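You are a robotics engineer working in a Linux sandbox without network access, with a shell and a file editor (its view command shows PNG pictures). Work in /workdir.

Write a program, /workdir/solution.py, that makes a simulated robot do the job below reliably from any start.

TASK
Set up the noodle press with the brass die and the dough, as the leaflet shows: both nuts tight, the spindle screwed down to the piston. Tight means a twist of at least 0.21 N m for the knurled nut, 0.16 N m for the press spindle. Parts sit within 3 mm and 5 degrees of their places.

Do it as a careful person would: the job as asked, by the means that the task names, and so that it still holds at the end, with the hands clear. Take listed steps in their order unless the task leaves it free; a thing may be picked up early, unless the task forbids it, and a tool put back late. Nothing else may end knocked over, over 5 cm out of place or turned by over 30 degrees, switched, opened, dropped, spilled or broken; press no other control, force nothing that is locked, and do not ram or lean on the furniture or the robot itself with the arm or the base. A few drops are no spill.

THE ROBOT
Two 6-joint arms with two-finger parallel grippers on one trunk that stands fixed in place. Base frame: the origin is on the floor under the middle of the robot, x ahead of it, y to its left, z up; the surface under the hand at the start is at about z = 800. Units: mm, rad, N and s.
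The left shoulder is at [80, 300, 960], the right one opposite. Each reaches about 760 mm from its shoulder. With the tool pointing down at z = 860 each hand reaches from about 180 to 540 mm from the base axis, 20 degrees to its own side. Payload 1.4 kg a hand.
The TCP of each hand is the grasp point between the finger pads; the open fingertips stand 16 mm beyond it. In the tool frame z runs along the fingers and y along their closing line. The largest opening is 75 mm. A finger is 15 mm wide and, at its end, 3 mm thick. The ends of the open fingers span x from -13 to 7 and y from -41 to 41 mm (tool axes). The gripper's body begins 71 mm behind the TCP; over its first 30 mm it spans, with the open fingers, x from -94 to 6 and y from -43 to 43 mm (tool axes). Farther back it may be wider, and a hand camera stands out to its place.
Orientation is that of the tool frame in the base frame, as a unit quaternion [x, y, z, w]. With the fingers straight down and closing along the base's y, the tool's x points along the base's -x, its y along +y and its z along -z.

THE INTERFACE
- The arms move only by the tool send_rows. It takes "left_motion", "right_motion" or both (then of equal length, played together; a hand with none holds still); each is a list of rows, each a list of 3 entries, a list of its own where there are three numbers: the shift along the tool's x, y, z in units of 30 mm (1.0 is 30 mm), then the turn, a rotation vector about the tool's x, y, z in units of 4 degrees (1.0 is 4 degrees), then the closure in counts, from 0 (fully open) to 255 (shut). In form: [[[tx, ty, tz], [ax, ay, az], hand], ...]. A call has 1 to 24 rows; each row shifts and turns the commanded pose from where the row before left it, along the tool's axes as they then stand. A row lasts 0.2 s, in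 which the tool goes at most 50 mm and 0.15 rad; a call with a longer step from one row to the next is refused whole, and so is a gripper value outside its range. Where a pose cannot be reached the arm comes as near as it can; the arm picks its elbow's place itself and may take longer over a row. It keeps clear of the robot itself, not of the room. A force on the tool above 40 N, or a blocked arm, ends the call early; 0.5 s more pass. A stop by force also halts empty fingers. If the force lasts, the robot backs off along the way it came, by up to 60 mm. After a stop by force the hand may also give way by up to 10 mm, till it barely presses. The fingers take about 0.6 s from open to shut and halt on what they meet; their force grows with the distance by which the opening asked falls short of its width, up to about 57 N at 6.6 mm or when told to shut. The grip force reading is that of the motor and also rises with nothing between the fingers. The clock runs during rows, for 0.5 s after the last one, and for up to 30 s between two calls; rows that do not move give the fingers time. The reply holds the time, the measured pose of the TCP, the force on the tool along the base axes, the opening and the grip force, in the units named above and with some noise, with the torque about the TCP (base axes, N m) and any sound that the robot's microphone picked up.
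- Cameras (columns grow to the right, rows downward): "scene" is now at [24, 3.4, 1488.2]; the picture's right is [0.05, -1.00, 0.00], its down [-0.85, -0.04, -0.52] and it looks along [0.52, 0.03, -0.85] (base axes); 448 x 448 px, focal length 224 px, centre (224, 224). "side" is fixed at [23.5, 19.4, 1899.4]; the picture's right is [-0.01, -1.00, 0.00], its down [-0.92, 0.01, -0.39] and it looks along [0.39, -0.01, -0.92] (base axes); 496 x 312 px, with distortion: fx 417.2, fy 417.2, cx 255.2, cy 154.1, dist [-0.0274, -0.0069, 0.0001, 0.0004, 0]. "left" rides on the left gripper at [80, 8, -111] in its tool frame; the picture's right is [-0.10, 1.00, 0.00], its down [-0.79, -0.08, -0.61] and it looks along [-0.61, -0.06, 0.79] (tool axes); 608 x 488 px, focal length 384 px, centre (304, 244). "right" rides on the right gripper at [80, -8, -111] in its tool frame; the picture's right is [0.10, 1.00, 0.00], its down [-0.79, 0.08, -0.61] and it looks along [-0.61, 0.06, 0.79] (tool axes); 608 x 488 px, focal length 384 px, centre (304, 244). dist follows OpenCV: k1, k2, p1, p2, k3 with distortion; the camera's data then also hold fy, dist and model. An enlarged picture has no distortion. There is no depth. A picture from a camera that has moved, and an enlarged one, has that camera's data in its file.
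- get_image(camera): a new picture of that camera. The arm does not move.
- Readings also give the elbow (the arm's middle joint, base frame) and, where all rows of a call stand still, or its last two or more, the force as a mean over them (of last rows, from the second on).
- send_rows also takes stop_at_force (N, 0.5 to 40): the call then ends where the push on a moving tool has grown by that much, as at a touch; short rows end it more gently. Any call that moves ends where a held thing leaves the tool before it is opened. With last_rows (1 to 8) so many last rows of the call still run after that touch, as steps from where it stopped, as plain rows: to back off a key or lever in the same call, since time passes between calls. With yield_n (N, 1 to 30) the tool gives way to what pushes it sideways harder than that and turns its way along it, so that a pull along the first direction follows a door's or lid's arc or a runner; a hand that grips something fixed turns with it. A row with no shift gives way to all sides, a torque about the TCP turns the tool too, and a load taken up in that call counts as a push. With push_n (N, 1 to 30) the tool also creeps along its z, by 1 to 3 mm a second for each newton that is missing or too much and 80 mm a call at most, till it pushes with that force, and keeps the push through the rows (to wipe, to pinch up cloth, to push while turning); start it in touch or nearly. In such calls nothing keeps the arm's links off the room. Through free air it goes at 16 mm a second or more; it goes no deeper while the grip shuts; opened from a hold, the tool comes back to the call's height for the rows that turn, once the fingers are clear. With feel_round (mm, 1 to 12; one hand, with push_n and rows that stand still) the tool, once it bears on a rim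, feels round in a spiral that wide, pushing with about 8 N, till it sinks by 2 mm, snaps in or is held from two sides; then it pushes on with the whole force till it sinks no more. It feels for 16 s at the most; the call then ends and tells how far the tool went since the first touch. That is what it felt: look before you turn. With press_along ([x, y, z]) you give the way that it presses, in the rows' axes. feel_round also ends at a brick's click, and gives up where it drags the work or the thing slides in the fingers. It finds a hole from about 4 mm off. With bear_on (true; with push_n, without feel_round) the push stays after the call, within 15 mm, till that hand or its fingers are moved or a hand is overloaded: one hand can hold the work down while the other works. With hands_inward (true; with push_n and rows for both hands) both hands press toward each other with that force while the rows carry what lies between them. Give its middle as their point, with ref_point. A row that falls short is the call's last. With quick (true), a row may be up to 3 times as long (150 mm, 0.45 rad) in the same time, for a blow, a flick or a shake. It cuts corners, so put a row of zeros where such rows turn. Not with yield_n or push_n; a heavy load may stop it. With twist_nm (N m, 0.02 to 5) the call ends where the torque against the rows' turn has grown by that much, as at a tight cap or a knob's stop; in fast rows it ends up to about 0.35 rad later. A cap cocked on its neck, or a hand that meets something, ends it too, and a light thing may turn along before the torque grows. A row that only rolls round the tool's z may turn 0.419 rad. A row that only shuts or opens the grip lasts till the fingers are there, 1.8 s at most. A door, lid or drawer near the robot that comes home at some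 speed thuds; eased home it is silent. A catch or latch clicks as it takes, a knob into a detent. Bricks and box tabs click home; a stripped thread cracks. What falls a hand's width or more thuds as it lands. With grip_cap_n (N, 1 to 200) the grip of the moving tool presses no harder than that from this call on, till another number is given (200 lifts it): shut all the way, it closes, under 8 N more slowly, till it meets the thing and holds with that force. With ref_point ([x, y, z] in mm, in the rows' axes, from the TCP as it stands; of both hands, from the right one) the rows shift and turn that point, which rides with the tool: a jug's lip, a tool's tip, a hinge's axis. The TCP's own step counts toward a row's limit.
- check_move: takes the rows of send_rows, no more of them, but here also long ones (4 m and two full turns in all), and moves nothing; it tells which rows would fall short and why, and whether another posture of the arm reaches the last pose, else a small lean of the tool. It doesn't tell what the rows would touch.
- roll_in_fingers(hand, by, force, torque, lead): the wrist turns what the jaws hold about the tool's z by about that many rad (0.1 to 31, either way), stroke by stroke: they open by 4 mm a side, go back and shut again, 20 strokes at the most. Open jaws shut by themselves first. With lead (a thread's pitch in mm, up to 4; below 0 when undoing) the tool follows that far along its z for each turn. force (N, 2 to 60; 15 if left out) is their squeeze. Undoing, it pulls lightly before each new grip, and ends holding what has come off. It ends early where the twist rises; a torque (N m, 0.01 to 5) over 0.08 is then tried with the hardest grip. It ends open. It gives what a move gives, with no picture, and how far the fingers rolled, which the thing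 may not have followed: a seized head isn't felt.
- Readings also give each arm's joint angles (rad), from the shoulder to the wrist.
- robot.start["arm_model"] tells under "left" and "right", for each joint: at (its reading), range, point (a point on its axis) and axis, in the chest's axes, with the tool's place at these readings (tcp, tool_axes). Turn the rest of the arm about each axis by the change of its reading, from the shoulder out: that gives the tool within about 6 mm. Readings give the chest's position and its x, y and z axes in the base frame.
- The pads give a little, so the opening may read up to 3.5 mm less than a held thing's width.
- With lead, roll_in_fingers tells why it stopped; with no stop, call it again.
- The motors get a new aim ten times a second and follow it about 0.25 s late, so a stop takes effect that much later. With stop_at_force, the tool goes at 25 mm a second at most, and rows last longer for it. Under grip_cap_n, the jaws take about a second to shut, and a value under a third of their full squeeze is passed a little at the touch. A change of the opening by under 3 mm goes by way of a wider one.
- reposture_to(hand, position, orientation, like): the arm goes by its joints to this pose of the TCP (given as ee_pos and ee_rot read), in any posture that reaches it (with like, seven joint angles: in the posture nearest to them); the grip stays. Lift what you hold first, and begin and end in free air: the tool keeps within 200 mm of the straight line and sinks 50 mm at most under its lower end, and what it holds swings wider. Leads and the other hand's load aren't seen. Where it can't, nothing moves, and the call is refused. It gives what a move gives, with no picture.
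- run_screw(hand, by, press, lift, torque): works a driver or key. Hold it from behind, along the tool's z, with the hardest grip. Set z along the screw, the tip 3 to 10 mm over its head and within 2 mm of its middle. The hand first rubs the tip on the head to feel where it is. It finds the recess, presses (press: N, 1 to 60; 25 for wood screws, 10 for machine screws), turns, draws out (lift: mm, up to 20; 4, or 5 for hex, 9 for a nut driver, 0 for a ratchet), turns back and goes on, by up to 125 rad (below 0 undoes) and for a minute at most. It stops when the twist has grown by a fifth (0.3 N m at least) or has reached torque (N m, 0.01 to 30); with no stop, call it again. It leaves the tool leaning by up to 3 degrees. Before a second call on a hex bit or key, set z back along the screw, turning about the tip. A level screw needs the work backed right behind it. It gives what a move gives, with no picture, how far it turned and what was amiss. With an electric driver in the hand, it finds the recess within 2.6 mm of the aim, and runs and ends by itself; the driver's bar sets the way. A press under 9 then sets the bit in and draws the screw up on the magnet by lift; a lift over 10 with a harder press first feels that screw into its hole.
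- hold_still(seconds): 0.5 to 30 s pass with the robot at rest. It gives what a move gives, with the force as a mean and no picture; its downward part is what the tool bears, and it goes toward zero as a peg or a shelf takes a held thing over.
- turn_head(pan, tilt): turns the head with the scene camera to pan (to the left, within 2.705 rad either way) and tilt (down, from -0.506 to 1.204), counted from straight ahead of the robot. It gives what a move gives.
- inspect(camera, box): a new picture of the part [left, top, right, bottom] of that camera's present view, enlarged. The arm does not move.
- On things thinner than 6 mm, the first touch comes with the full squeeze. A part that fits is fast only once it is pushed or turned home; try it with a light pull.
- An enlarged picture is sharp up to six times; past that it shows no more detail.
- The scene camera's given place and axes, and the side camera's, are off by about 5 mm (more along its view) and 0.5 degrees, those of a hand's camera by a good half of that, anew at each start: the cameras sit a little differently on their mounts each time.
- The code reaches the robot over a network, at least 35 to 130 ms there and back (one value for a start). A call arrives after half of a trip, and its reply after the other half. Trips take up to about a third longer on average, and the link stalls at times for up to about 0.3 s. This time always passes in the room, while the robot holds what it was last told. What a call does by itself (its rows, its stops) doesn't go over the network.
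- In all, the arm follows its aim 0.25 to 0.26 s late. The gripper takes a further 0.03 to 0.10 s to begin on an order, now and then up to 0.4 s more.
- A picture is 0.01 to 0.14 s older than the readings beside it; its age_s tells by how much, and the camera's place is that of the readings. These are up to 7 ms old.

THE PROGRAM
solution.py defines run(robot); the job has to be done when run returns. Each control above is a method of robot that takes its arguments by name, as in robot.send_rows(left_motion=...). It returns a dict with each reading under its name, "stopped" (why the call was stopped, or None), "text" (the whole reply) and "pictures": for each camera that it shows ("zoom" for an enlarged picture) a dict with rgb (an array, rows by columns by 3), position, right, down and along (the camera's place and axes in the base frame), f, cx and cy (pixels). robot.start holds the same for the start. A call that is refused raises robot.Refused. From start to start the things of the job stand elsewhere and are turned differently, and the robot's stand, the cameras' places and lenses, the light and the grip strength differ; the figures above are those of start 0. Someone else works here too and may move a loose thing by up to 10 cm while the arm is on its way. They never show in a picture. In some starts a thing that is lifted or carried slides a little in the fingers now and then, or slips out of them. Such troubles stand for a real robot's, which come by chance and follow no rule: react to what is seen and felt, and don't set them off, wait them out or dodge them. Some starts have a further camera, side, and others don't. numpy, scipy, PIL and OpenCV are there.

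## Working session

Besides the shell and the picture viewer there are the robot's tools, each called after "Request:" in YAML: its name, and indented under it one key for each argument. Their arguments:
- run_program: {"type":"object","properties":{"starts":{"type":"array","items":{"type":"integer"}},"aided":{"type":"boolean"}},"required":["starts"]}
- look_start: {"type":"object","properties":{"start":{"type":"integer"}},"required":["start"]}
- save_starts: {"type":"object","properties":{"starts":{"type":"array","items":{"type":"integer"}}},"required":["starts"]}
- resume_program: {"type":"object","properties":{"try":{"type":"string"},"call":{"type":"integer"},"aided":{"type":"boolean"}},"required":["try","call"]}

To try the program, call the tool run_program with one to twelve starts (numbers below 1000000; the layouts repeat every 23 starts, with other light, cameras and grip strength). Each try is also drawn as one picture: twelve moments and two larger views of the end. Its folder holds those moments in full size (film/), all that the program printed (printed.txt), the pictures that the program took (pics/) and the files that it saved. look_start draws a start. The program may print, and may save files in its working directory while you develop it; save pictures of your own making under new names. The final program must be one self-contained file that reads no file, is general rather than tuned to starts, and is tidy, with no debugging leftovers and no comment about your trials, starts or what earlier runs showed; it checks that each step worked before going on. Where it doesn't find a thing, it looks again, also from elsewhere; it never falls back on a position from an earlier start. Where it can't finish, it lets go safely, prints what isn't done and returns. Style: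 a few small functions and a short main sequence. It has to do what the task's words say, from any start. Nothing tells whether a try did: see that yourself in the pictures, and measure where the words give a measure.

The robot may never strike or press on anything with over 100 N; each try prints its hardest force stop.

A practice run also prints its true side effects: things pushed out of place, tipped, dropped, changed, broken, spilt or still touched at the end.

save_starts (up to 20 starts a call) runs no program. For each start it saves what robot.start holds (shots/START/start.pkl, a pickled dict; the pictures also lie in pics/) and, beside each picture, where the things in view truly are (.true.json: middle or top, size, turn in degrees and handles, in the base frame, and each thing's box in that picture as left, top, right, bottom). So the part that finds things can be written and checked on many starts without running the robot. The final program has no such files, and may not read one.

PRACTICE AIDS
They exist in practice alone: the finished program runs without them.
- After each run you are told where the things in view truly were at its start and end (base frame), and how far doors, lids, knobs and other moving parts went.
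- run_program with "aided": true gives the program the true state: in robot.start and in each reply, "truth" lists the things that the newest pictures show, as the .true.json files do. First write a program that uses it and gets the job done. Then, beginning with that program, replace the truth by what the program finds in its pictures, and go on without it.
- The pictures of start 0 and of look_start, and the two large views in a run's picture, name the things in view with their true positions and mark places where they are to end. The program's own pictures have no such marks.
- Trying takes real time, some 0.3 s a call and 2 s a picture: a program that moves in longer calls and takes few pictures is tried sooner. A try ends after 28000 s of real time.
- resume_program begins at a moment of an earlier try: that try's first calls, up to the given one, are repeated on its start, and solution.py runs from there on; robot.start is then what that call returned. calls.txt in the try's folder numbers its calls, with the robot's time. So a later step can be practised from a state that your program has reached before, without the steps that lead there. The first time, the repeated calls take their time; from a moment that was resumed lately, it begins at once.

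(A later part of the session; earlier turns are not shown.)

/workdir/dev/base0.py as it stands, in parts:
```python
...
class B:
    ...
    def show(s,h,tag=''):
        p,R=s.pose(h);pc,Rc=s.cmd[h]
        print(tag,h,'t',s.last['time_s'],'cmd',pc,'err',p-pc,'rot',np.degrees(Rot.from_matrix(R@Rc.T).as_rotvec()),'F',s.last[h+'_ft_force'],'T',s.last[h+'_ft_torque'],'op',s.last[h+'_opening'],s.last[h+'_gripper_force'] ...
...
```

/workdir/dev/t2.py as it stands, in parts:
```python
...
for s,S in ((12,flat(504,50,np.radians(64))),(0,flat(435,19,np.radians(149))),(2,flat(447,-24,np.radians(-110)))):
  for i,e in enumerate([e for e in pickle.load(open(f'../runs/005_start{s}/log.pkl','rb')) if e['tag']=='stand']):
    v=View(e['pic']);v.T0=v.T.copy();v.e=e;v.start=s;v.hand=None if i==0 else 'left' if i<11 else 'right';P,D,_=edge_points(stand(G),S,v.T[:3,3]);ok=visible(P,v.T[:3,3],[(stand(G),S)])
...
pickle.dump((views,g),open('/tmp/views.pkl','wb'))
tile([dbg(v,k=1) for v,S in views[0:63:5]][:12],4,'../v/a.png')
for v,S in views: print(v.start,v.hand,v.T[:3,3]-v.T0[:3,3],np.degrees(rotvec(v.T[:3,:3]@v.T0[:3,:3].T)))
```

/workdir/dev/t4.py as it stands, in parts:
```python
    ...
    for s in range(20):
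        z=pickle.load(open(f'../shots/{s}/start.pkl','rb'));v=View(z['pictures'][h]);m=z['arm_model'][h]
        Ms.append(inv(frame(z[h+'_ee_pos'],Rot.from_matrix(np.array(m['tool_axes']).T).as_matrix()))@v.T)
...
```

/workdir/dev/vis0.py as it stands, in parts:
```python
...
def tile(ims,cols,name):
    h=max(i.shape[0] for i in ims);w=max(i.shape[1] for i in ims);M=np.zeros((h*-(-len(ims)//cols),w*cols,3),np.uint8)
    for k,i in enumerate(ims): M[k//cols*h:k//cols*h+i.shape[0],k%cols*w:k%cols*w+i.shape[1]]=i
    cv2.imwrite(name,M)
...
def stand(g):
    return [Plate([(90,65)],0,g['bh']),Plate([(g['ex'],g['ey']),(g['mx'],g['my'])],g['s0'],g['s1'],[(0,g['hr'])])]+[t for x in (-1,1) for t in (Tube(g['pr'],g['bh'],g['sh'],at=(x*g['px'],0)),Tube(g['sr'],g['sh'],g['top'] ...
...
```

```bash
mkdir -p /workdir/src; cd /workdir/src; cat > a_geometry.py <<'E'
"""Sets up the noodle press: die, barrel, dough, piston, yoke, both nuts, spindle.

Every part has a small solid model. Its edges are matched in the pictures, and one Kalman
filter holds the poses of the parts together with the errors of the arms and the cameras.
The top of the press is too high for an upright tool, so the hands lean and turn the nuts
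and the spindle in strokes about the thread's own axis.  Units: mm, rad, N.
"""
import cv2
import numpy as np
from scipy.linalg import block_diag
from scipy.spatial import ConvexHull
from scipy.spatial.transform import Rotation

DEG = np.pi / 180
UP = np.array([0., 0., 1.])
TABLE = 800.
ORIGIN = np.array([400., 0., 900.])     # twists are taken about this point


class Failed(Exception):
    """A step that could not be done."""


# ---------------------------------------------------------------- frames

def norm(v):
    return np.linalg.norm(v, axis=-1)


def rot(vector):
    return Rotation.from_rotvec(vector).as_matrix()


def rotvec(R):
    return Rotation.from_matrix(R, ).as_rotvec()


def frame(position=(0, 0, 0), R=np.eye(3)):
    T = np.eye(4)
    T[:3, :3], T[:3, 3] = R, position
    return T


def inv(T):
    return np.linalg.inv(T)


def apply(T, points):
    return np.asarray(points, float) @ np.swapaxes(T[..., :3, :3], -1, -2) + \
        (T[:3, 3] if T.ndim == 2 else T[:, None, :3, 3])


def turned(angle):
    return frame(R=rot(angle * UP))


def raised(T, height):
    return frame(height * UP) @ T


def heading(T):
    return np.arctan2(T[1, 0], T[0, 0])


def tilt(T):
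    return np.arccos(np.clip(T[2, 2], -1, 1))


def between(A, B, share):
    turn = rotvec(B[:3, :3] @ A[:3, :3].T)
    return frame(A[:3, 3] + share * (B[:3, 3] - A[:3, 3]), rot(share * turn) @ A[:3, :3])


# ---------------------------------------------------------------- solids

def ring(x, radius, z):
    """Points and tangents along a level circle."""
    t = np.linspace(0, 2 * np.pi, 56 if radius > 10 else 20, endpoint=False)
    return np.c_[x + radius * np.cos(t), radius * np.sin(t), z + 0 * t,
                 -np.sin(t), np.cos(t), 0 * t]


def line(a, b):
    """Points and tangents along a straight edge."""
    a, step = np.array(a, float), np.subtract(b, a)
    count = int(np.clip(norm(step) / 3, 3, 24))
    share = np.arange(1, count + 1)[:, None] / (count + 1)
    return np.c_[a + share * step, np.tile(step / norm(step), (count, 1))]


def cylinder_span(x, radius, start, way):
    """Where rays enter and leave an endless upright cylinder."""
    p, d = start[:, :2] - (x, 0), way[:, :2]
    a, b = (d * d).sum(1) + 1e-12, (p * d).sum(1)
    half = np.sqrt(np.maximum(b * b - a * ((p * p).sum(1) - radius ** 2), 0))
    return (-b - half) / a, (-b + half) / a


class Solid:
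    """A convex body within planes and, if it has a radius, a cylinder; it may have bores."""

    def __init__(self, colour, planes, corners, outline, radius=0, x=0, bores=()):
        self.colour, self.planes, self.corners = colour, np.array(planes, float), corners
        self.outline, self.radius, self.x, self.bores = outline, radius, x, bores

    def edges(self, eye):
        if not self.radius:
            return self.outline
        dx, dy = eye[0] - self.x, eye[1]
        side = np.arccos(min(1, self.radius / np.hypot(dx, dy)))
        low, high = self.corners[:, 2].min(), self.corners[:, 2].max()
        feet = [(self.x + self.radius * np.cos(t), self.radius * np.sin(t))
                for t in np.arctan2(dy, dx) + np.array([side, -side])]
        return self.outline + [line((*p, low), (*p, high)) for p in feet if high - low > 3]

    def blocks(self, start, way):
        rate = way @ self.planes[:, :3].T + 1e-12
        t = -(start @ self.planes[:, :3].T + self.planes[:, 3] + .05) / rate
        enter = np.where(rate < 0, t, 0).max(1).clip(0)
        leave = np.where(rate > 0, t, 1e4).min(1)
        if self.radius:
            first, last = cylinder_span(self.x, self.radius - .05, start, way)
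            enter, leave = np.maximum(enter, first), np.minimum(leave, last)
        hit = leave - enter > .3
        for x, radius in self.bores:
            first, last = cylinder_span(x, radius + .05, start, way)
            hit &= (first > enter + .2) | (last < leave - .2)
        return hit

    def distance(self, points):
        depth = points @ self.planes[:, :3].T + self.planes[:, 3]
        if self.radius:
            side = norm(points[..., :2] - (self.x, 0)) - self.radius
            depth = np.stack([depth.max(-1), side], -1)
        else:
            low, high = self.corners.min(0), self.corners.max(0)
            boxed = norm(np.maximum(np.maximum(low - points, points - high), 0))
            return np.where(boxed > 0, np.maximum(boxed, depth.max(-1)), depth.max(-1))
        return norm(depth.clip(0)) + depth.max(-1).clip(max=0)


def tube(colour, radius, low, high, bore=0, x=0, rims=(0, 1)):
    levels = [(low, high)[i] for i in rims]
    outline = [ring(x, r, z) for r in (radius, bore) if r for z in levels]
    corners = np.vstack([ring(x, radius, z)[::4, :3] for z in (low, high)])
    return Solid(colour, [(0, 0, 1, -high), (0, 0, -1, low)], corners, outline,
                 radius, x, [(x, bore)] if bore else [])


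def plate(colour, quarter, low, high, bores=(), rims=(0, 1)):
    """A prism whose plan is the given quarter, mirrored both ways."""
    q = np.array(quarter, float)
    plan = np.r_[q, q[::-1] * (-1, 1), -q, q[::-1] * (1, -1)]
    levels = [(low, high)[i] for i in rims]
    outline = [ring(x, r, z) for x, r in bores for z in levels]
    for a, b in zip(plan, np.roll(plan, -1, 0)):
        outline += [line((*a, z), (*b, z)) for z in levels]
    return hull(colour, [(*p, z) for p in plan for z in (low, high)], outline, bores)


def hull(colour, corners, outline=(), bores=()):
    planes = np.unique(ConvexHull(corners).equations.round(6), axis=0)
    return Solid(colour, planes, np.array(corners, float), list(outline), bores=bores)

E
sed -i 's/from_matrix(R, )/from_matrix(R)/' a_geometry.py
cat > b_parts.py <<'E'

# ---------------------------------------------------------------- the parts

POST, SHELF, SHOULDER, STUD = 68., 85., 174.3, 190.     # the stand: post distance and heights

SHAPES = {
    'stand': [plate('green', [(89.3, 64.3)], 0, 15.8, rims=[1]),
              plate('green', [(80.8, 13.6), (20, 35.9)], SHELF - 7.5, SHELF, [(0, 24)])]
    + [solid for x in (-POST, POST) for solid in (
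        tube('any', 6.95, 16, SHELF - 7.5, x=x, rims=[0]),
        tube('any', 6.95, SHELF, SHOULDER, x=x),
        tube('any', 3.8, SHOULDER, STUD, x=x, rims=[]))],
    'die': [tube('brass', 30, 6, 21, 27), tube('brass', 23, 0, 6, rims=[])],
    'spare die': [tube('any', 30, 6, 21, 27), tube('any', 23, 0, 6, rims=[])],
    'barrel': [tube('any', 26, 0, 85, 22.7)],
    'dough': [tube('any', 21, 2, 46), tube('any', 19, 46, 48, rims=[1])],
    'piston': [tube('blue', 22, 0, 14), tube('blue', 7.5, 14, 34)],
    'yoke': [plate('green', [(81, 14)], 0, 8, [(-POST, 4.7), (POST, 4.7)]),
             tube('brass', 12, 8, 18, 6.5)],
    'nut': [tube('black', 14.7, 0, 13), tube('black', 9, 13, 17, rims=[])],
    'spindle': [plate('red', [(27.5, 7.5)], 68.5, 83.5), tube('any', 5.5, 0, 68, rims=[])],
    'block': [plate('wood', [(40, 40)], 0, 12, rims=[1]), tube('wood', 15, 12, 45)],
    'board': [plate('wood', [(35, 35)], 0, 8, rims=[1])],
}

# A finger in sections: tool z, near and far tool x, thickness.
FINGER = [(15.5, 6.5, -3, 3), (-8, 7, -23, 9), (-46, 8, -48, 26), (-70, 8, -92, 26)]


def hand_solids(opening):
    solids = [hull('black', [(x, y, z) for x in (8, -94) for y in (-62, 62) for z in (-62, -100)]),
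              tube('black', 38, -250, -100, x=-42, rims=[])]
    for side in (-1, 1):
        for pair in zip(FINGER, FINGER[1:]):
            solids.append(hull('black', [(x, side * (opening / 2 + y), z)
                                         for z, near, far, thick in pair
                                         for x in (near + .7, far - .7) for y in (-.7, thick + .7)]))
    return solids

E
cat > c_belief.py <<'E'

# ---------------------------------------------------------------- what is known, and how well

class Belief:
    """One Gaussian over the values of all blocks (poses and arm errors)."""

    def __init__(self):
        self.blocks, self.cov = [], np.zeros((0, 0))

    def add(self, block, sigma):
        block.slots = np.arange(len(sigma)) + len(self.cov)
        self.blocks.append(block)
        self.cov = block_diag(self.cov, np.diag(np.square(sigma)))

    def loosen(self, slots, sigma, keep=1.):
        self.cov[slots] *= np.reshape(keep, (-1, 1))
        self.cov[:, slots] *= keep
        self.cov[slots, slots] += np.square(sigma)

    def root(self):
        scale = np.sqrt(np.diag(self.cov)) + 1e-12
        values, vectors = np.linalg.eigh(self.cov / np.outer(scale, scale))
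        return scale[:, None] * (vectors * np.sqrt(values.clip(0)))[:, values > 1e-10]

    def values(self):
        return [block.value for block in self.blocks]

    def set(self, values, change=None):
        for block, value in zip(self.blocks, values):
            block.value = value if change is None else block.changed(value, change[block.slots])


def spread(across, along, lean=0., spin=0.):
    """Standard deviations of a pose in its own axes: two in mm, two in degrees."""
    return np.array([across, across, along, lean * DEG, lean * DEG, spin * DEG])


class Node:
    """An uncertain pose, given in the frame of its parent."""

    def __init__(self, belief, parent, value, sigma):
        self.belief, self.parent, self.value = belief, parent, value
        belief.add(self, sigma)

    @staticmethod
    def changed(value, change):
        return value @ frame(change[:3], rot(change[3:]))

    def pose(self):
        return self.parent.pose() @ self.value if self.parent else self.value

    def jacobian(self):
        J = self.parent.jacobian() if self.parent else np.zeros((6, len(self.belief.cov)))
        T = self.pose()
        R = T[:3, :3]
        J[:, self.slots] = np.block([[R, np.cross(R.T, ORIGIN - T[:3, 3]).T], [0 * R, R]])
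        return J

    def put(self, parent, pose, sigma):
        """Starts afresh from this pose in the base frame."""
        self.parent, self.value = parent, inv(parent.pose()) @ pose
        self.belief.loosen(self.slots, sigma, keep=0.)

    def loosen(self, sigma):
        self.belief.loosen(self.slots, sigma)


class Part(Node):
    def __init__(self, belief, name, kind):
        super().__init__(belief, None, np.eye(4), np.zeros(6))
        self.name, self.kind, self.solids = name, kind, SHAPES[kind]

    @property
    def known(self):
        return self.parent is not None

    def corners(self):
        return np.vstack([solid.corners for solid in self.solids])

E
cat > d_vision.py <<'E'

# ---------------------------------------------------------------- pictures

def ramp(x, low, high):
    return np.clip((x - low) / (high - low), 0, 1)


def colour_maps(rgb):
    """How well each pixel agrees with each material's colour, from 0 to 1."""
    level = np.log(cv2.GaussianBlur(rgb.astype(np.float32), (0, 0), .8) + 8)
    red, blue = level[..., 0] - level[..., 1], level[..., 2] - level[..., 1]
    return {'any': np.ones_like(red),
            'green': ramp(-red, .03, .2) * ramp(-blue, -.25, -.1),
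            'brass': ramp(-blue, .4, .7) * ramp(-red, -.55, -.4) * ramp(level[..., 0], 3.6, 4.1),
            'wood': ramp(-blue, .25, .45) * ramp(red, .12, .25) * ramp(-red, -.9, -.7),
            'blue': ramp(blue, .1, .3) * ramp(-red, .1, .3),
            'red': ramp(red, .4, .7) * ramp(blue, -.45, -.3),
            'black': ramp(-level.max(2), -4.8, -4.3) * ramp(-abs(red) - abs(blue), -.7, -.45)}


class View:
    """A picture, together with the node of the camera that took it."""

    def __init__(self, picture, camera):
        self.camera, self.rgb = camera, np.asarray(picture['rgb'])
        self.f, self.centre = picture['f'], np.array([picture['cx'], picture['cy']]) - .5
        self.size = np.array(self.rgb.shape[1::-1])
        self.image = cv2.GaussianBlur(16 * np.sqrt(self.rgb.astype(np.float32) + 12), (0, 0), .7)
        self.colours, self.cache = colour_maps(self.rgb), {}

    def project(self, points):
        seen = apply(inv(self.camera.pose()), points)
        return self.centre + self.f * seen[..., :2] / np.maximum(seen[..., 2:], 1)

    def contains(self, pixels, margin=4):
        return ((pixels > margin) & (pixels < self.size - 1 - margin)).all(-1)

    def sample(self, image, pixels):
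        grid = pixels.astype(np.float32)
        return cv2.remap(image, grid[..., 0], grid[..., 1], cv2.INTER_LINEAR,
                         borderMode=cv2.BORDER_REPLICATE)

    def edge_maps(self, colour, blur):
        """For eight directions, how near each pixel is to an edge beside that colour."""
        if 'edges' not in self.cache:
            gx, gy = (cv2.Sobel(self.image, cv2.CV_32F, *d) / 8 for d in ((1, 0), (0, 1)))
            xx, xy, yy = ((a * b).sum(2) for a, b in ((gx, gx), (gx, gy), (gy, gy)))
            slope = np.array([np.sqrt(abs(xx * c * c + 2 * xy * c * s + yy * s * s)) for c, s in
                              np.float32([(np.cos(a), np.sin(a)) for a in np.arange(8) * np.pi / 8])])
            slope = (slope - 1.5 * np.roll(slope, 4, 0) - .8).clip(0)
            self.cache['edges'] = slope / (slope + 6)
        if (colour, blur) not in self.cache:
            beside = .2 + .8 * cv2.dilate(self.colours[colour], np.ones((5, 5)))
            maps = np.array([cv2.GaussianBlur(m * beside, (0, 0), blur) for m in self.cache['edges']])
            maps[:, [0, -1]] = maps[:, :, [0, -1]] = 0
            self.cache[colour, blur] = np.minimum(maps * np.hypot(blur, 1.2), 1).astype(np.float16)
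        return self.cache[colour, blur]

    def support(self, edges, pixels, blur):
        """The mean edge response for each of many placings (pixels: placings, points, 2)."""
        u, v = np.moveaxis(np.clip(pixels + .5, 0, self.size - 1).astype(int), -1, 0)
        way = np.round(np.arctan2(edges.normal[:, 1], edges.normal[:, 0]) * 8 / np.pi).astype(int) % 8
        total = 0.
        for colour in set(edges.colour):
            own = edges.colour == colour
            total += self.edge_maps(colour, blur)[way[own], v[:, own], u[:, own]].sum(1, dtype=float)
        return total / len(way)

    def nearest_edges(self, edges, reach):
        """Searches across the model's edges: the offset to a real edge, and its strength."""
        steps = np.arange(-reach - 3, reach + 3.01, .5)
        across = edges.pixel[:, None] + steps[:, None] * edges.normal[:, None]
        along = edges.normal[:, None, ::-1] * (1, -1)
        profile = sum(self.sample(self.image, across + k * along) for k in (-1.2, 0, 1.2)) / 3
        slope = norm(profile[:, 5:-3] - profile[:, 3:-5])[:, 1:-1]
        beside = np.zeros(across.shape[:2])
        for colour in set(edges.colour):
            own = edges.colour == colour
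            beside[own] = self.sample(self.colours[colour], across[own])
        beside = .2 + .8 * np.maximum(beside[:, 1:-11], beside[:, 11:-1])
        left, middle, right, steps = slope[:, :-2], slope[:, 1:-1], slope[:, 2:], steps[6:-6]
        strength = ramp(middle, 2, 10) * beside * (middle > left) * (middle >= right)
        merit = strength * np.minimum(middle, 40) ** .5 * np.exp(-2 * (steps / reach) ** 2)
        best = np.arange(len(merit)), merit.argmax(1)
        bend = np.minimum(left[best] - 2 * middle[best] + right[best], -1e-6)
        return steps[best[1]] + np.clip((left[best] - right[best]) / bend / 4, -.3, .3), strength[best]


class Edges:
    """The points of some parts' edges that a view should show."""

    def __init__(self, view, parts, others=(), most=None):
        eye = view.camera.pose()[:3, 3]
        bodies = [(body.solids, body.pose()) for body in (*parts, *others)]
        rows, colour, owner = [], [], []
        for index, (solids, T) in enumerate(bodies[:len(parts)]):
            for solid in solids:
                for edge in solid.edges(apply(inv(T), eye)):
                    rows.append(np.c_[apply(T, edge[:, :3]), edge[:, 3:] @ T[:3, :3].T,
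                                      np.full(len(edge), len(rows))])
                    colour += [solid.colour] * len(edge)
                    owner += [index] * len(edge)
        rows = np.vstack(rows)
        shown = np.flatnonzero(view.contains(view.project(rows[:, :3])))
        for solids, T in bodies:
            start = apply(inv(T), rows[shown, :3])
            way = apply(inv(T), eye) - start
            length = norm(way)[:, None]
            free = np.ones(len(shown), bool)
            for solid in solids:
                if solid.distance(apply(inv(T), eye)) > 0:
                    free &= ~solid.blocks(start, way / length)
            shown = shown[free]
        if most:
            shown = shown[::len(shown) // most + 1]
        self.parts, self.point, self.group = parts, rows[shown, :3], rows[shown, 6].astype(int)
        self.colour, self.owner = np.array(colour)[shown], np.array(owner)[shown]
        self.pixel = view.project(self.point)
        tangent = view.project(self.point + .1 * rows[shown, 3:6]) - self.pixel
        self.stretch = 10 * norm(tangent)                       # pixels per mm along the edge
        self.normal = tangent[:, ::-1] * (-1, 1) / (norm(tangent)[:, None] + 1e-9)
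        self.scale = view.f / norm(self.point - eye)            # pixels per mm

    def jacobian(self, view):
        """How each pixel (points, 2) moves with the belief's state."""
        T = view.camera.pose()
        seen = apply(inv(T), self.point)
        rate = (T[:3, :2].T - (seen[:, :2] / seen[:, 2:])[..., None] * T[:3, 2]) \
            * (view.f / seen[:, 2])[:, None, None]
        twist = np.concatenate([rate, np.cross((self.point - ORIGIN)[:, None], rate)], 2)
        relative = np.array([part.jacobian() for part in self.parts]) - view.camera.jacobian()
        return twist @ relative[self.owner]


def anneal(view, edges, J):
    """A random search, coarse to fine, for the state that lays the edges on the picture's."""
    _, gain, basis = np.linalg.svd(J.reshape(-1, J.shape[2]), full_matrices=False)
    gain /= np.sqrt(len(J))
    basis, gain = basis[gain > .3], gain[gain > .3]
    if not len(gain):
        return np.zeros(J.shape[2])
    J = (J @ basis.T).reshape(-1, len(gain)).T.astype(np.float32)
    random = np.random.default_rng(0)
    blurs = [b for b in (8, 5, 3) if gain[0] > 2 * b] + [1.8, 1.]
    tries = 1.2 * random.normal(size=(6000 if gain[0] > 6 else 1500, len(gain)))
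    for blur in np.repeat(blurs, 2):
        pixels = edges.pixel + (tries @ J).reshape(len(tries), -1, 2)
        merit = 150 * view.support(edges, pixels, blur) - (tries ** 2).sum(1) / 2
        best = tries[np.argsort(-merit)[:50]]
        jitter = np.minimum(.6 * blur / gain, .6) * random.uniform(.2, 1.3, (1200, 1))
        tries = np.r_[best, np.repeat(best, 24, 0) + jitter * random.normal(size=jitter.shape)]
    return best[0] @ basis


def fit(view, parts, others=(), need=.3):
    """Corrects the belief by one picture. Returns the share of the edges that matched;
    under `need`, the belief stays as it was."""
    belief = view.camera.belief
    before, root = belief.values(), belief.root()
    edges = Edges(view, parts, others, most=160)
    if len(edges.point) < 16:
        return 0.
    state = anneal(view, edges, edges.jacobian(view) @ root)
    for reach in (4, 3, 2.5, 2, 2):
        belief.set(before, root @ state)
        edges = Edges(view, parts, others)
        if len(edges.point) < 16:
            belief.set(before)
            return 0.
        slack = np.hypot(.3, .15 * edges.scale)                 # the models' own error, pixels
        reach += round(2 * np.median(slack) - .8)
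        offset, strength = view.nearest_edges(edges, reach)
        match = strength / (1 + (offset / (.35 * reach)) ** 2) ** 2
        fellows = np.bincount(edges.group, match)[edges.group]
        weight = match / (.5 / np.minimum(edges.stretch, 1) + .5 * fellows * slack ** 2)
        J = (edges.normal[:, :, None] * edges.jacobian(view)).sum(1) @ root
        information = J.T @ (weight[:, None] * J) + np.eye(len(state))
        state = np.linalg.solve(information, J.T @ (weight * (offset + J @ state)))
    view.last = edges, match, state
    if match.mean() < need:
        belief.set(before)
    else:
        belief.set(before, root @ state)
        belief.cov = root @ np.linalg.solve(information, root.T)
    return match.mean()

E
cat > e_arm.py <<'E'

# ---------------------------------------------------------------- the arms

JOINTS = [0, 1, 3, 4, 5, 6]
FRICTION = np.array([6, 19, 19, 23, 18, 16]) * 1e-3     # how far each joint trails its aim
PLAY = np.full(6, .12 * DEG)                            # what the calibration leaves unexplained


class Arm:
    """One arm: its kinematics, its estimated errors, and the rows that move it."""

    def __init__(self, robot, belief, name):
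        self.robot, self.belief, self.name = robot, belief, name
        self.side = 1 if name == 'left' else -1
        model, chest = robot.start['arm_model'][name], robot.start['chest position']
        self.home, self.range = np.array(model['at'])[JOINTS], np.array(model['range'])[JOINTS]
        self.points = np.array(model['point'])[JOINTS] + chest
        self.axes = np.array(model['axis'])[JOINTS]
        self.axes /= norm(self.axes)[:, None]
        self.tool = frame(np.add(model['tcp'], chest), rot(rotvec(np.transpose(model['tool_axes']))))
        self.value = np.zeros(18)                       # per joint: zero error, sag, play
        belief.add(self, np.r_[np.array([1, 2, 2, 3, 3, 3]) * DEG, np.full(6, .002), PLAY])
        self.q, self.closure, self.held, self.way = self.home, 0, None, np.zeros(6)
        self.read(robot.start)
        self.aim, self.trim = self.chain(self.q)[0], np.zeros(6)
        self.mount = inv(self.aim) @ camera_pose(robot.start['pictures'][name])
        self.camera = Node(belief, self, self.mount, spread(2.5, 3, .3, .3))

    def chain(self, q):
        """The tool's pose and the joints' points and axes, for one or many sets of angles."""
        turn = (np.atleast_2d(q) - self.home)[:, :, None, None]
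        T, points, axes = np.tile(np.eye(4), (len(turn), 1, 1)), [], []
        for j, (point, axis) in enumerate(zip(self.points, self.axes)):
            points.append(T[:, :3, :3] @ point + T[:, :3, 3])
            axes.append(T[:, :3, :3] @ axis)
            K, link = np.cross(np.eye(3), axis), np.tile(np.eye(4), (len(turn), 1, 1))
            link[:, :3, :3] += np.sin(turn[:, j]) * K + (1 - np.cos(turn[:, j])) * (K @ K)
            link[:, :3, 3] = point - link[:, :3, :3] @ point
            T = T @ link
        result = T @ self.tool, np.stack(points, 1), np.stack(axes, 1)
        return result if np.ndim(q) == 2 else [item[0] for item in result]

    def load(self, q):
        """Roughly the torque of the arm's own weight on each joint, N m."""
        _, points, axes = self.chain(q)
        arms = points[..., None, 1:, :] - points[..., :, None, :]
        masses = np.triu(np.tile([.5, 1., .8, .5, .6], (6, 1)))
        return .0098 * (np.cross(arms, -UP) * axes[..., None, :] * masses[..., None]).sum((-1, -2))

    def true(self, q):
        return q + self.value[:6] + self.value[6:12] * self.load(q) + self.value[12:]

    def solve(self, poses, start=None):
        """The angles that give these poses, and by how much they fall short."""
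        poses = np.reshape(poses, (-1, 4, 4))
        q = np.tile(self.home if start is None else start, (len(poses), 1))
        if start is None:
            dx, dy = (poses[:, :2, 3] - 120 * poses[:, :2, 2] - self.points[0, :2]).T
            q[:, 0] = np.arctan2(dy, dx) * self.axes[0, 2]
        for _ in range(25):
            T, points, axes = self.chain(q)
            miss = np.c_[poses[:, :3, 3] - T[:, :3, 3],
                         200 * rotvec(poses[:, :3, :3] @ np.swapaxes(T[:, :3, :3], 1, 2))]
            if norm(miss).max() < .01:
                break
            J = np.concatenate([np.cross(axes, T[:, None, :3, 3] - points), 200 * axes], 2)
            step = np.linalg.solve(J @ np.swapaxes(J, 1, 2) + 30 * np.eye(6), J @ miss[..., None])[..., 0]
            q = np.clip(q + step / np.maximum(abs(step).max(1, keepdims=True) / .5, 1), *self.range.T)
        return q, norm(miss)

    def angles(self, poses, start=None):
        """The readings at which the tool truly has these poses, and the room left to the limits."""
        q, miss = self.solve(poses, start)
        q = 2 * q - self.true(q)
        low = np.maximum(self.range[:, 0], [-9, -9, .45, -9, .25, -9])
        high = np.minimum(self.range[:, 1], [9, 9, 2.7, 9, 2.9, 9])
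        return q, np.where(miss < .5, np.minimum(q - low, high - q).min(1), -1)

    @staticmethod
    def changed(value, change):
        return value + change

    def pose(self):
        if self.cached[0] is not self.value:
            self.cached = self.value, self.chain(self.true(self.q))
        return self.cached[1][0]

    def jacobian(self):
        self.pose()
        _, points, axes = self.cached[1]
        twists = np.c_[np.cross(axes, ORIGIN - points), axes].T
        J = np.zeros((6, len(self.belief.cov)))
        J[:, self.slots] = np.c_[twists, twists * self.load(self.q), twists]
        return J

    def locate(self, reading):
        q = self.solve(reading, self.q)[0][0]
        keep = np.exp(-abs(q - self.q) / .2 - 1e-3)
        self.belief.loosen(self.slots[12:], PLAY * np.sqrt(1 - keep ** 2), keep)
        self.q, self.value, self.cached = q, self.value * np.r_[np.ones(12), keep], (None, None)

    def read(self, reply):
        def own(key):
            return np.array(reply[f'{self.name}_{key}'], float)
        self.locate(frame(own('ee_pos'), Rotation.from_quat(own('ee_rot')).as_matrix()))
        self.force, self.torque = own('ft_force'), own('ft_torque')
        self.opening = float(own('opening'))
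        self.solids = hand_solids(round(self.opening))

    def rows_to(self, aims):
        """Rows that lead the commanded pose through these poses, in steps that are allowed."""
        rows, passed = [], [self.aim]
        for aim in aims:
            start = passed[-1]
            whole = inv(start) @ aim
            count = int(max(norm(whole[:3, 3]) / 48, norm(rotvec(whole[:3, :3])) / .145)) + 1
            for k in range(1, count + 1):
                passed.append(between(start, aim, k / count))
                step = inv(passed[-2]) @ passed[-1]
                rows.append([(step[:3, 3] / 30).tolist(), (rotvec(step[:3, :3]) / (4 * DEG)).tolist(),
                             int(self.closure)])
        return rows, passed

    def send(self, aims, **options):
        """Plays commanded poses, one a row. Returns why the arm stopped early, or None."""
        rows, passed = self.rows_to(aims)
        for first in range(0, len(rows), 24):
            reply = self.robot.send_rows(**{self.name + '_motion': rows[first:first + 24]}, **options)
            self.read(reply)
            self.aim = passed[min(first + 24, len(rows))]
            if reply['stopped']:
                self.aim = self.chain(self.q)[0]
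                return reply['stopped']
        return None

    def follow(self, path, rest=1, **options):
        """Moves along joint angles, one set a row, each joint led by what its friction takes."""
        aims, before = [], self.q
        for q in path:
            self.way = np.clip(self.way + (q - before) / .003, -1, 1)
            aims.append(np.clip(q + FRICTION * self.way + self.trim,
                                self.range[:, 0] + .01, self.range[:, 1] - .01))
            before = q
        return self.send(self.chain(np.array(aims + aims[-1:] * rest))[0], **options)

    def sweep(self, stations, speed=40., **options):
        """Moves through sets of joint angles, easing in and out; speed is in mm a row."""
        stations = np.vstack([self.q, stations])
        poses = self.chain(stations)[0]
        turns = norm(rotvec(poses[1:, :3, :3] @ np.swapaxes(poses[:-1, :3, :3], 1, 2)))
        lengths = np.maximum(norm(np.diff(poses[:, :3, 3], axis=0)), 330 * turns) + 1e-6
        marks = np.r_[0, np.cumsum(lengths)]
        count = int(marks[-1] / speed) + 2
        pace = np.cumsum(np.minimum(np.minimum(np.arange(count), np.arange(count)[::-1]) + .7, 2))
        path = np.array([np.interp(pace / pace[-1] * marks[-1], marks, q) for q in stations.T]).T
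        return self.follow(path, **options)

    def glide(self, goal, speed=15., **options):
        """Moves the tool straight to a pose."""
        start = self.pose()
        count = int(norm(goal[:3, 3] - start[:3, 3]) / 25) + 1
        path, room = self.angles([between(start, goal, k / count) for k in range(1, count + 1)], self.q)
        if room.min() < -.15:
            raise Failed(f'the {self.name} hand cannot reach')
        return self.sweep(path, speed, **options)

    def grip(self, opening, rows=3, **options):
        self.closure = round(255 * (1 - np.clip(opening / 75, 0, 1)))
        self.send([self.aim] * rows, **options)


def camera_pose(picture):
    axes = np.c_[picture['right'], picture['down'], picture['along']]
    return frame(picture['position'], rot(rotvec(axes)))


def leaning(azimuth, lean):
    """The tool pointing down and, by `lean`, toward `azimuth`; the fingers close level."""
    return rot(azimuth * UP) @ rot([0, np.pi - lean, 0])

E
cat > ../dev/lib.py <<'E'
import glob,pickle,os,sys
_src=''.join(open(f).read() for f in sorted(glob.glob('/workdir/src/[a-y]_*.py')))
open('/tmp/core_all.py','w').write(_src)
exec(compile(_src,'/tmp/core_all.py','exec'))
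np.set_printoptions(precision=2,suppress=True,linewidth=160)
from vis0 import tile
def draw(v,k=1,flip=False,crop=None,text=None,last=None):
    im=cv2.resize(np.ascontiguousarray(v.rgb[...,::-1]),None,fx=k,fy=k,interpolation=cv2.INTER_CUBIC)
    for e,m,_ in (last or ([v.last] if hasattr(v,'last') else [])):
        for u,w in zip(e.pixel,m): cv2.circle(im,tuple(int(x) for x in ((u+.5)*k-.5)*8),7,(0,255,255) if w>.3 else (0,0,255),-1,cv2.LINE_AA,3)
    if crop: im=im[int(crop[1]*k):int(crop[3]*k),int(crop[0]*k):int(crop[2]*k)]
    if flip: im=im[::-1,::-1]
    im=np.ascontiguousarray(im)
    if text: cv2.putText(im,text,(3,12),0,.45,(255,0,255),1,cv2.LINE_AA)
    return im
class Fake:
    def __init__(s,start): s.start=start
E
cat > ../dev/t5.py <<'E'
from lib import *
import time
ims=[]
for s,S in ((12,(504,50,64)),(0,(435,19,149)),(2,(447,-24,-110))):
    rb=Fake(pickle.load(open(f'../shots/{s}/start.pkl','rb')));B=Belief();arms={h:Arm(rb,B,h) for h in('left','right')}
    table=Node(B,None,frame((400,0,TABLE)),[0,0,1.5,0,0,0]);stand=Part(B,'stand','stand')
    stand.put(table,frame((S[0]+3,S[1]-3,TABLE))@turned((S[2]+1)*DEG),spread(8,0,0,3))
    for i,e in enumerate([e for e in pickle.load(open(f'../runs/005_start{s}/log.pkl','rb')) if e['tag']=='stand']):
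        t=time.time()
        if i==0: cam=Node(B,None,camera_pose(e['pic']),spread(4,6,.5,.5));oth=[]
        else:
            a=arms['left' if i<11 else 'right'];a.read(e['state']);a.locate(camera_pose(e['pic'])@inv(a.mount));cam=a.camera;oth=[a]
        v=View(e['pic'],cam);T0=cam.pose();q=fit(v,[stand],oth);T1=cam.pose()
        print(s,i,'q %.2f'%q,'z %.1f'%norm(v.last[2]),'d',T1[:3,3]-T0[:3,3],rotvec(T1[:3,:3]@T0[:3,:3].T)/DEG,'%.2fs'%(time.time()-t))
        if i in (1,11,12): ims.append(draw(v,crop=(80,0,530,300),text=f'{s} {i} {q:.2f}'))
    print(stand.pose()[:3,3],heading(stand.pose())/DEG,[(a.value[:6]/DEG,a.value[6:12]*1e3) for a in arms.values()])
tile(ims,3,'../v/a.png')
E
cd ../dev; python3 t5.py
```

```text
12 0 q 0.67 z 0.9 d [-0.39 -1.32  0.22] [-0.1  -0.02 -0.15] 1.40s
12 1 q 0.71 z 1.2 d [4.26 6.76 0.47] [-0.32 -0.56 -0.67] 1.82s
12 2 q 0.71 z 1.4 d [0.72 0.27 0.85] [-0.   -0.07  0.07] 0.69s
12 3 q 0.71 z 2.3 d [-2.65 -1.33 -2.54] [-0.26  0.21 -0.36] 0.76s
12 4 q 0.73 z 1.7 d [-0.88 -1.08 -0.69] [ 0.01 -0.07 -0.16] 0.62s
12 5 q 0.70 z 1.2 d [-0.37 -0.43 -0.  ] [ 0.04 -0.07 -0.12] 0.60s
12 6 q 0.67 z 2.3 d [ 0.9   1.56 -0.69] [-0.04  0.27 -0.08] 0.61s
12 7 q 0.70 z 0.5 d [0.14 0.01 0.39] [ 0.07 -0.05 -0.03] 0.63s
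12 8 q 0.73 z 1.1 d [ 0.49 -0.77  0.46] [-0.06 -0.02 -0.16] 0.54s
12 9 q 0.73 z 2.0 d [ 1.7   0.64 -1.24] [-0.02  0.17 -0.01] 0.55s
12 10 q 0.67 z 1.8 d [-0.7  -0.11 -0.61] [ 0.07  0.22 -0.21] 0.67s
12 11 q 0.71 z 1.8 d [-1.75 -1.65  1.36] [-1.75 -3.04  1.55] 1.43s
12 12 q 0.68 z 3.2 d [-2.93  3.21 -1.31] [0.09 0.18 0.36] 0.86s
12 13 q 0.72 z 1.4 d [-0.15  1.25 -0.48] [-0.07  0.04  0.09] 0.88s
12 14 q 0.65 z 1.0 d [-0.08  0.23  0.37] [ 0.   -0.03 -0.11] 0.77s
12 15 q 0.73 z 1.2 d [-0.59  0.18 -1.15] [-0.19  0.19  0.02] 0.55s
12 16 q 0.64 z 1.5 d [-0.9  -0.21  0.21] [ 0.07 -0.1   0.12] 0.61s
12 17 q 0.69 z 1.7 d [ 0.95 -0.48  0.52] [ 0.06 -0.01 -0.03] 0.61s
12 18 q 0.60 z 2.2 d [-0.   -0.48  0.2 ] [ 0.25 -0.07 -0.06] 0.69s
12 19 q 0.70 z 1.5 d [ 0.07  0.13 -0.94] [-0.17  0.17  0.03] 0.85s
12 20 q 0.63 z 0.8 d [-0.23  0.09 -0.01] [-0.03  0.07  0.09] 0.92s
[509.54  53.92 799.18] 64.78445627349323 [(array([-0.71, -0.14,  0.75, -1.01, -0.68, -1.21]), array([ 0.  , -0.57,  0.4 , -0.22,  0.32,  0.  ])), (array([ 1.09,  0.06, -0.22, -1.7 ,  2.18, -2.3 ]), array([0.  , 0.36, 0.81, 0.26, 0.03, 0.  ]))]
0 0 q 0.68 z 0.9 d [ 0.44 -1.1  -1.75] [-0.06  0.19 -0.08] 0.90s
0 1 q 0.66 z 1.0 d [0.53 2.65 1.31] [-1.18 -1.25  0.12] 1.53s
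0 2 q 0.63 z 1.5 d [ 1.2  -1.03  0.44] [ 0.17  0.02 -0.06] 0.73s
0 3 q 0.55 z 2.5 d [-2.3  -2.84  0.38] [-0.03  0.04 -0.33] 0.90s
0 4 q 0.65 z 2.3 d [ 2.33  0.47 -0.61] [-0.18  0.31  0.02] 0.62s
0 5 q 0.68 z 1.6 d [-1.15 -0.98  0.24] [ 0.05  0.01 -0.08] 0.64s
0 6 q 0.59 z 2.0 d [-2.02 -1.55  0.03] [0.09 0.02 0.02] 0.64s
0 7 q 0.68 z 1.8 d [ 0.82 -0.27 -0.08] [-0.02 -0.1  -0.18] 0.57s
0 8 q 0.58 z 1.5 d [ 0.02 -1.    0.47] [-0.09 -0.13 -0.14] 0.61s
0 9 q 0.54 z 1.0 d [-0.2   0.21  0.17] [-0.07  0.09  0.06] 0.67s
0 10 q 0.65 z 1.6 d [ 0.85 -0.12 -0.26] [-0.07  0.05  0.2 ] 0.60s
0 11 q 0.69 z 3.9 d [ 16.48 -10.8    0.18] [-5.61  1.09 -0.89] 1.30s
0 12 q 0.67 z 2.2 d [-3.54  1.55  0.89] [-0.16  0.1  -0.25] 0.63s
0 13 q 0.73 z 1.4 d [-0.44 -0.32  0.83] [ 0.09 -0.09 -0.23] 0.61s
0 14 q 0.68 z 2.3 d [-0.68  1.25 -0.33] [-0.21 -0.02 -0.18] 0.66s
0 15 q 0.64 z 3.1 d [-2.76 -1.43 -5.33] [-0.26  0.47 -0.2 ] 0.70s
0 16 q 0.73 z 1.2 d [ 0.08 -0.68  0.61] [-0.   -0.1  -0.13] 0.65s
0 17 q 0.59 z 1.1 d [-0.26  0.73 -0.27] [-0.    0.02 -0.06] 0.65s
0 18 q 0.66 z 2.7 d [-0.86 -0.6  -1.08] [-0.15  0.32 -0.3 ] 0.70s
0 19 q 0.62 z 1.1 d [ 0.19 -0.4   0.25] [ 0.12 -0.02 -0.11] 0.71s
0 20 q 0.67 z 2.1 d [-1.22 -1.12  0.  ] [ 0.04 -0.08 -0.24] 0.75s
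[433.07   3.03 799.25] 146.60529748752123 [(array([ 2.15,  0.18,  0.01, -1.96, -0.47,  0.48]), array([-0.  , -0.06,  0.25,  0.12,  0.01, -0.  ])), (array([-2.  ,  0.78, -0.15,  4.05,  2.6 , -0.88]), array([ 0.  , -0.9 ,  1.03, -0.05, -0.14, -0.  ]))]
2 0 q 0.62 z 1.5 d [ 0.03 -0.48 -1.66] [-0.63  0.31 -0.03] 1.19s
2 1 q 0.71 z 1.3 d [-3.77 -1.45  3.95] [ 1.36 -0.49  2.63] 1.65s
2 2 q 0.71 z 0.8 d [-0.11  0.28  0.23] [0.06 0.1  0.05] 0.75s
2 3 q 0.66 z 2.6 d [-2.03 -0.16 -3.3 ] [ 0.52  0.4  -0.46] 0.93s
2 4 q 0.72 z 1.4 d [-0.4  -1.18 -0.8 ] [ 0.04  0.12 -0.13] 0.84s
2 5 q 0.70 z 1.5 d [ 0.87 -0.09 -0.97] [-0.04  0.17 -0.09] 0.86s
2 6 q 0.72 z 1.8 d [-0.67  0.05  0.94] [-0.07 -0.19 -0.15] 0.84s
2 7 q 0.69 z 2.7 d [ 0.36  0.72 -1.13] [0.13 0.26 0.02] 0.83s
2 8 q 0.70 z 1.0 d [ 0.29 -0.48  0.7 ] [-0.   -0.14 -0.05] 0.89s
2 9 q 0.73 z 0.9 d [-0.08  0.04  0.29] [-0.03 -0.08 -0.15] 0.89s
2 10 q 0.70 z 1.9 d [ 1.04 -0.24 -1.11] [-0.01  0.17  0.02] 0.89s
2 11 q 0.61 z 2.4 d [16.41 -1.22 -0.45] [-3.62 -1.56  3.13] 1.84s
2 12 q 0.65 z 2.6 d [-3.37 -3.27 -0.34] [-0.79  0.17  0.21] 1.15s
2 13 q 0.61 z 2.6 d [-3.   -2.39  0.93] [-0.02 -0.07 -0.36] 0.71s
2 14 q 0.69 z 2.7 d [ 0.25 -0.86 -0.72] [-0.21 -0.27 -0.22] 0.66s
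2 15 q 0.65 z 2.4 d [-1.83 -0.19  1.23] [ 0.01 -0.1   0.2 ] 0.83s
2 16 q 0.67 z 2.1 d [ 0.54 -0.32 -1.38] [-0.35  0.15 -0.11] 0.88s
2 17 q 0.68 z 3.9 d [ 0.38  1.37 -0.23] [-0.13  0.14  0.35] 0.98s
2 18 q 0.63 z 1.8 d [-0.57  0.11  0.53] [ 0.01 -0.13  0.13] 0.86s
2 19 q 0.66 z 2.3 d [ 1.13 -1.05 -0.93] [-0.29  0.05 -0.2 ] 0.81s
2 20 q 0.57 z 2.0 d [-1.16  0.61  1.15] [ 0.13 -0.26  0.08] 0.86s
[445.83 -28.29 799.44] -110.86541360109862 [(array([ 1.3 ,  0.37,  0.42, -0.74,  2.1 ,  2.17]), array([-0.  , -1.05,  0.57, -0.01,  0.15, -0.  ])), (array([ 0.51,  1.56, -0.8 ,  1.56,  3.04, -3.99]), array([ 0.  , -1.52,  0.63,  0.44, -0.26,  0.  ]))]
```

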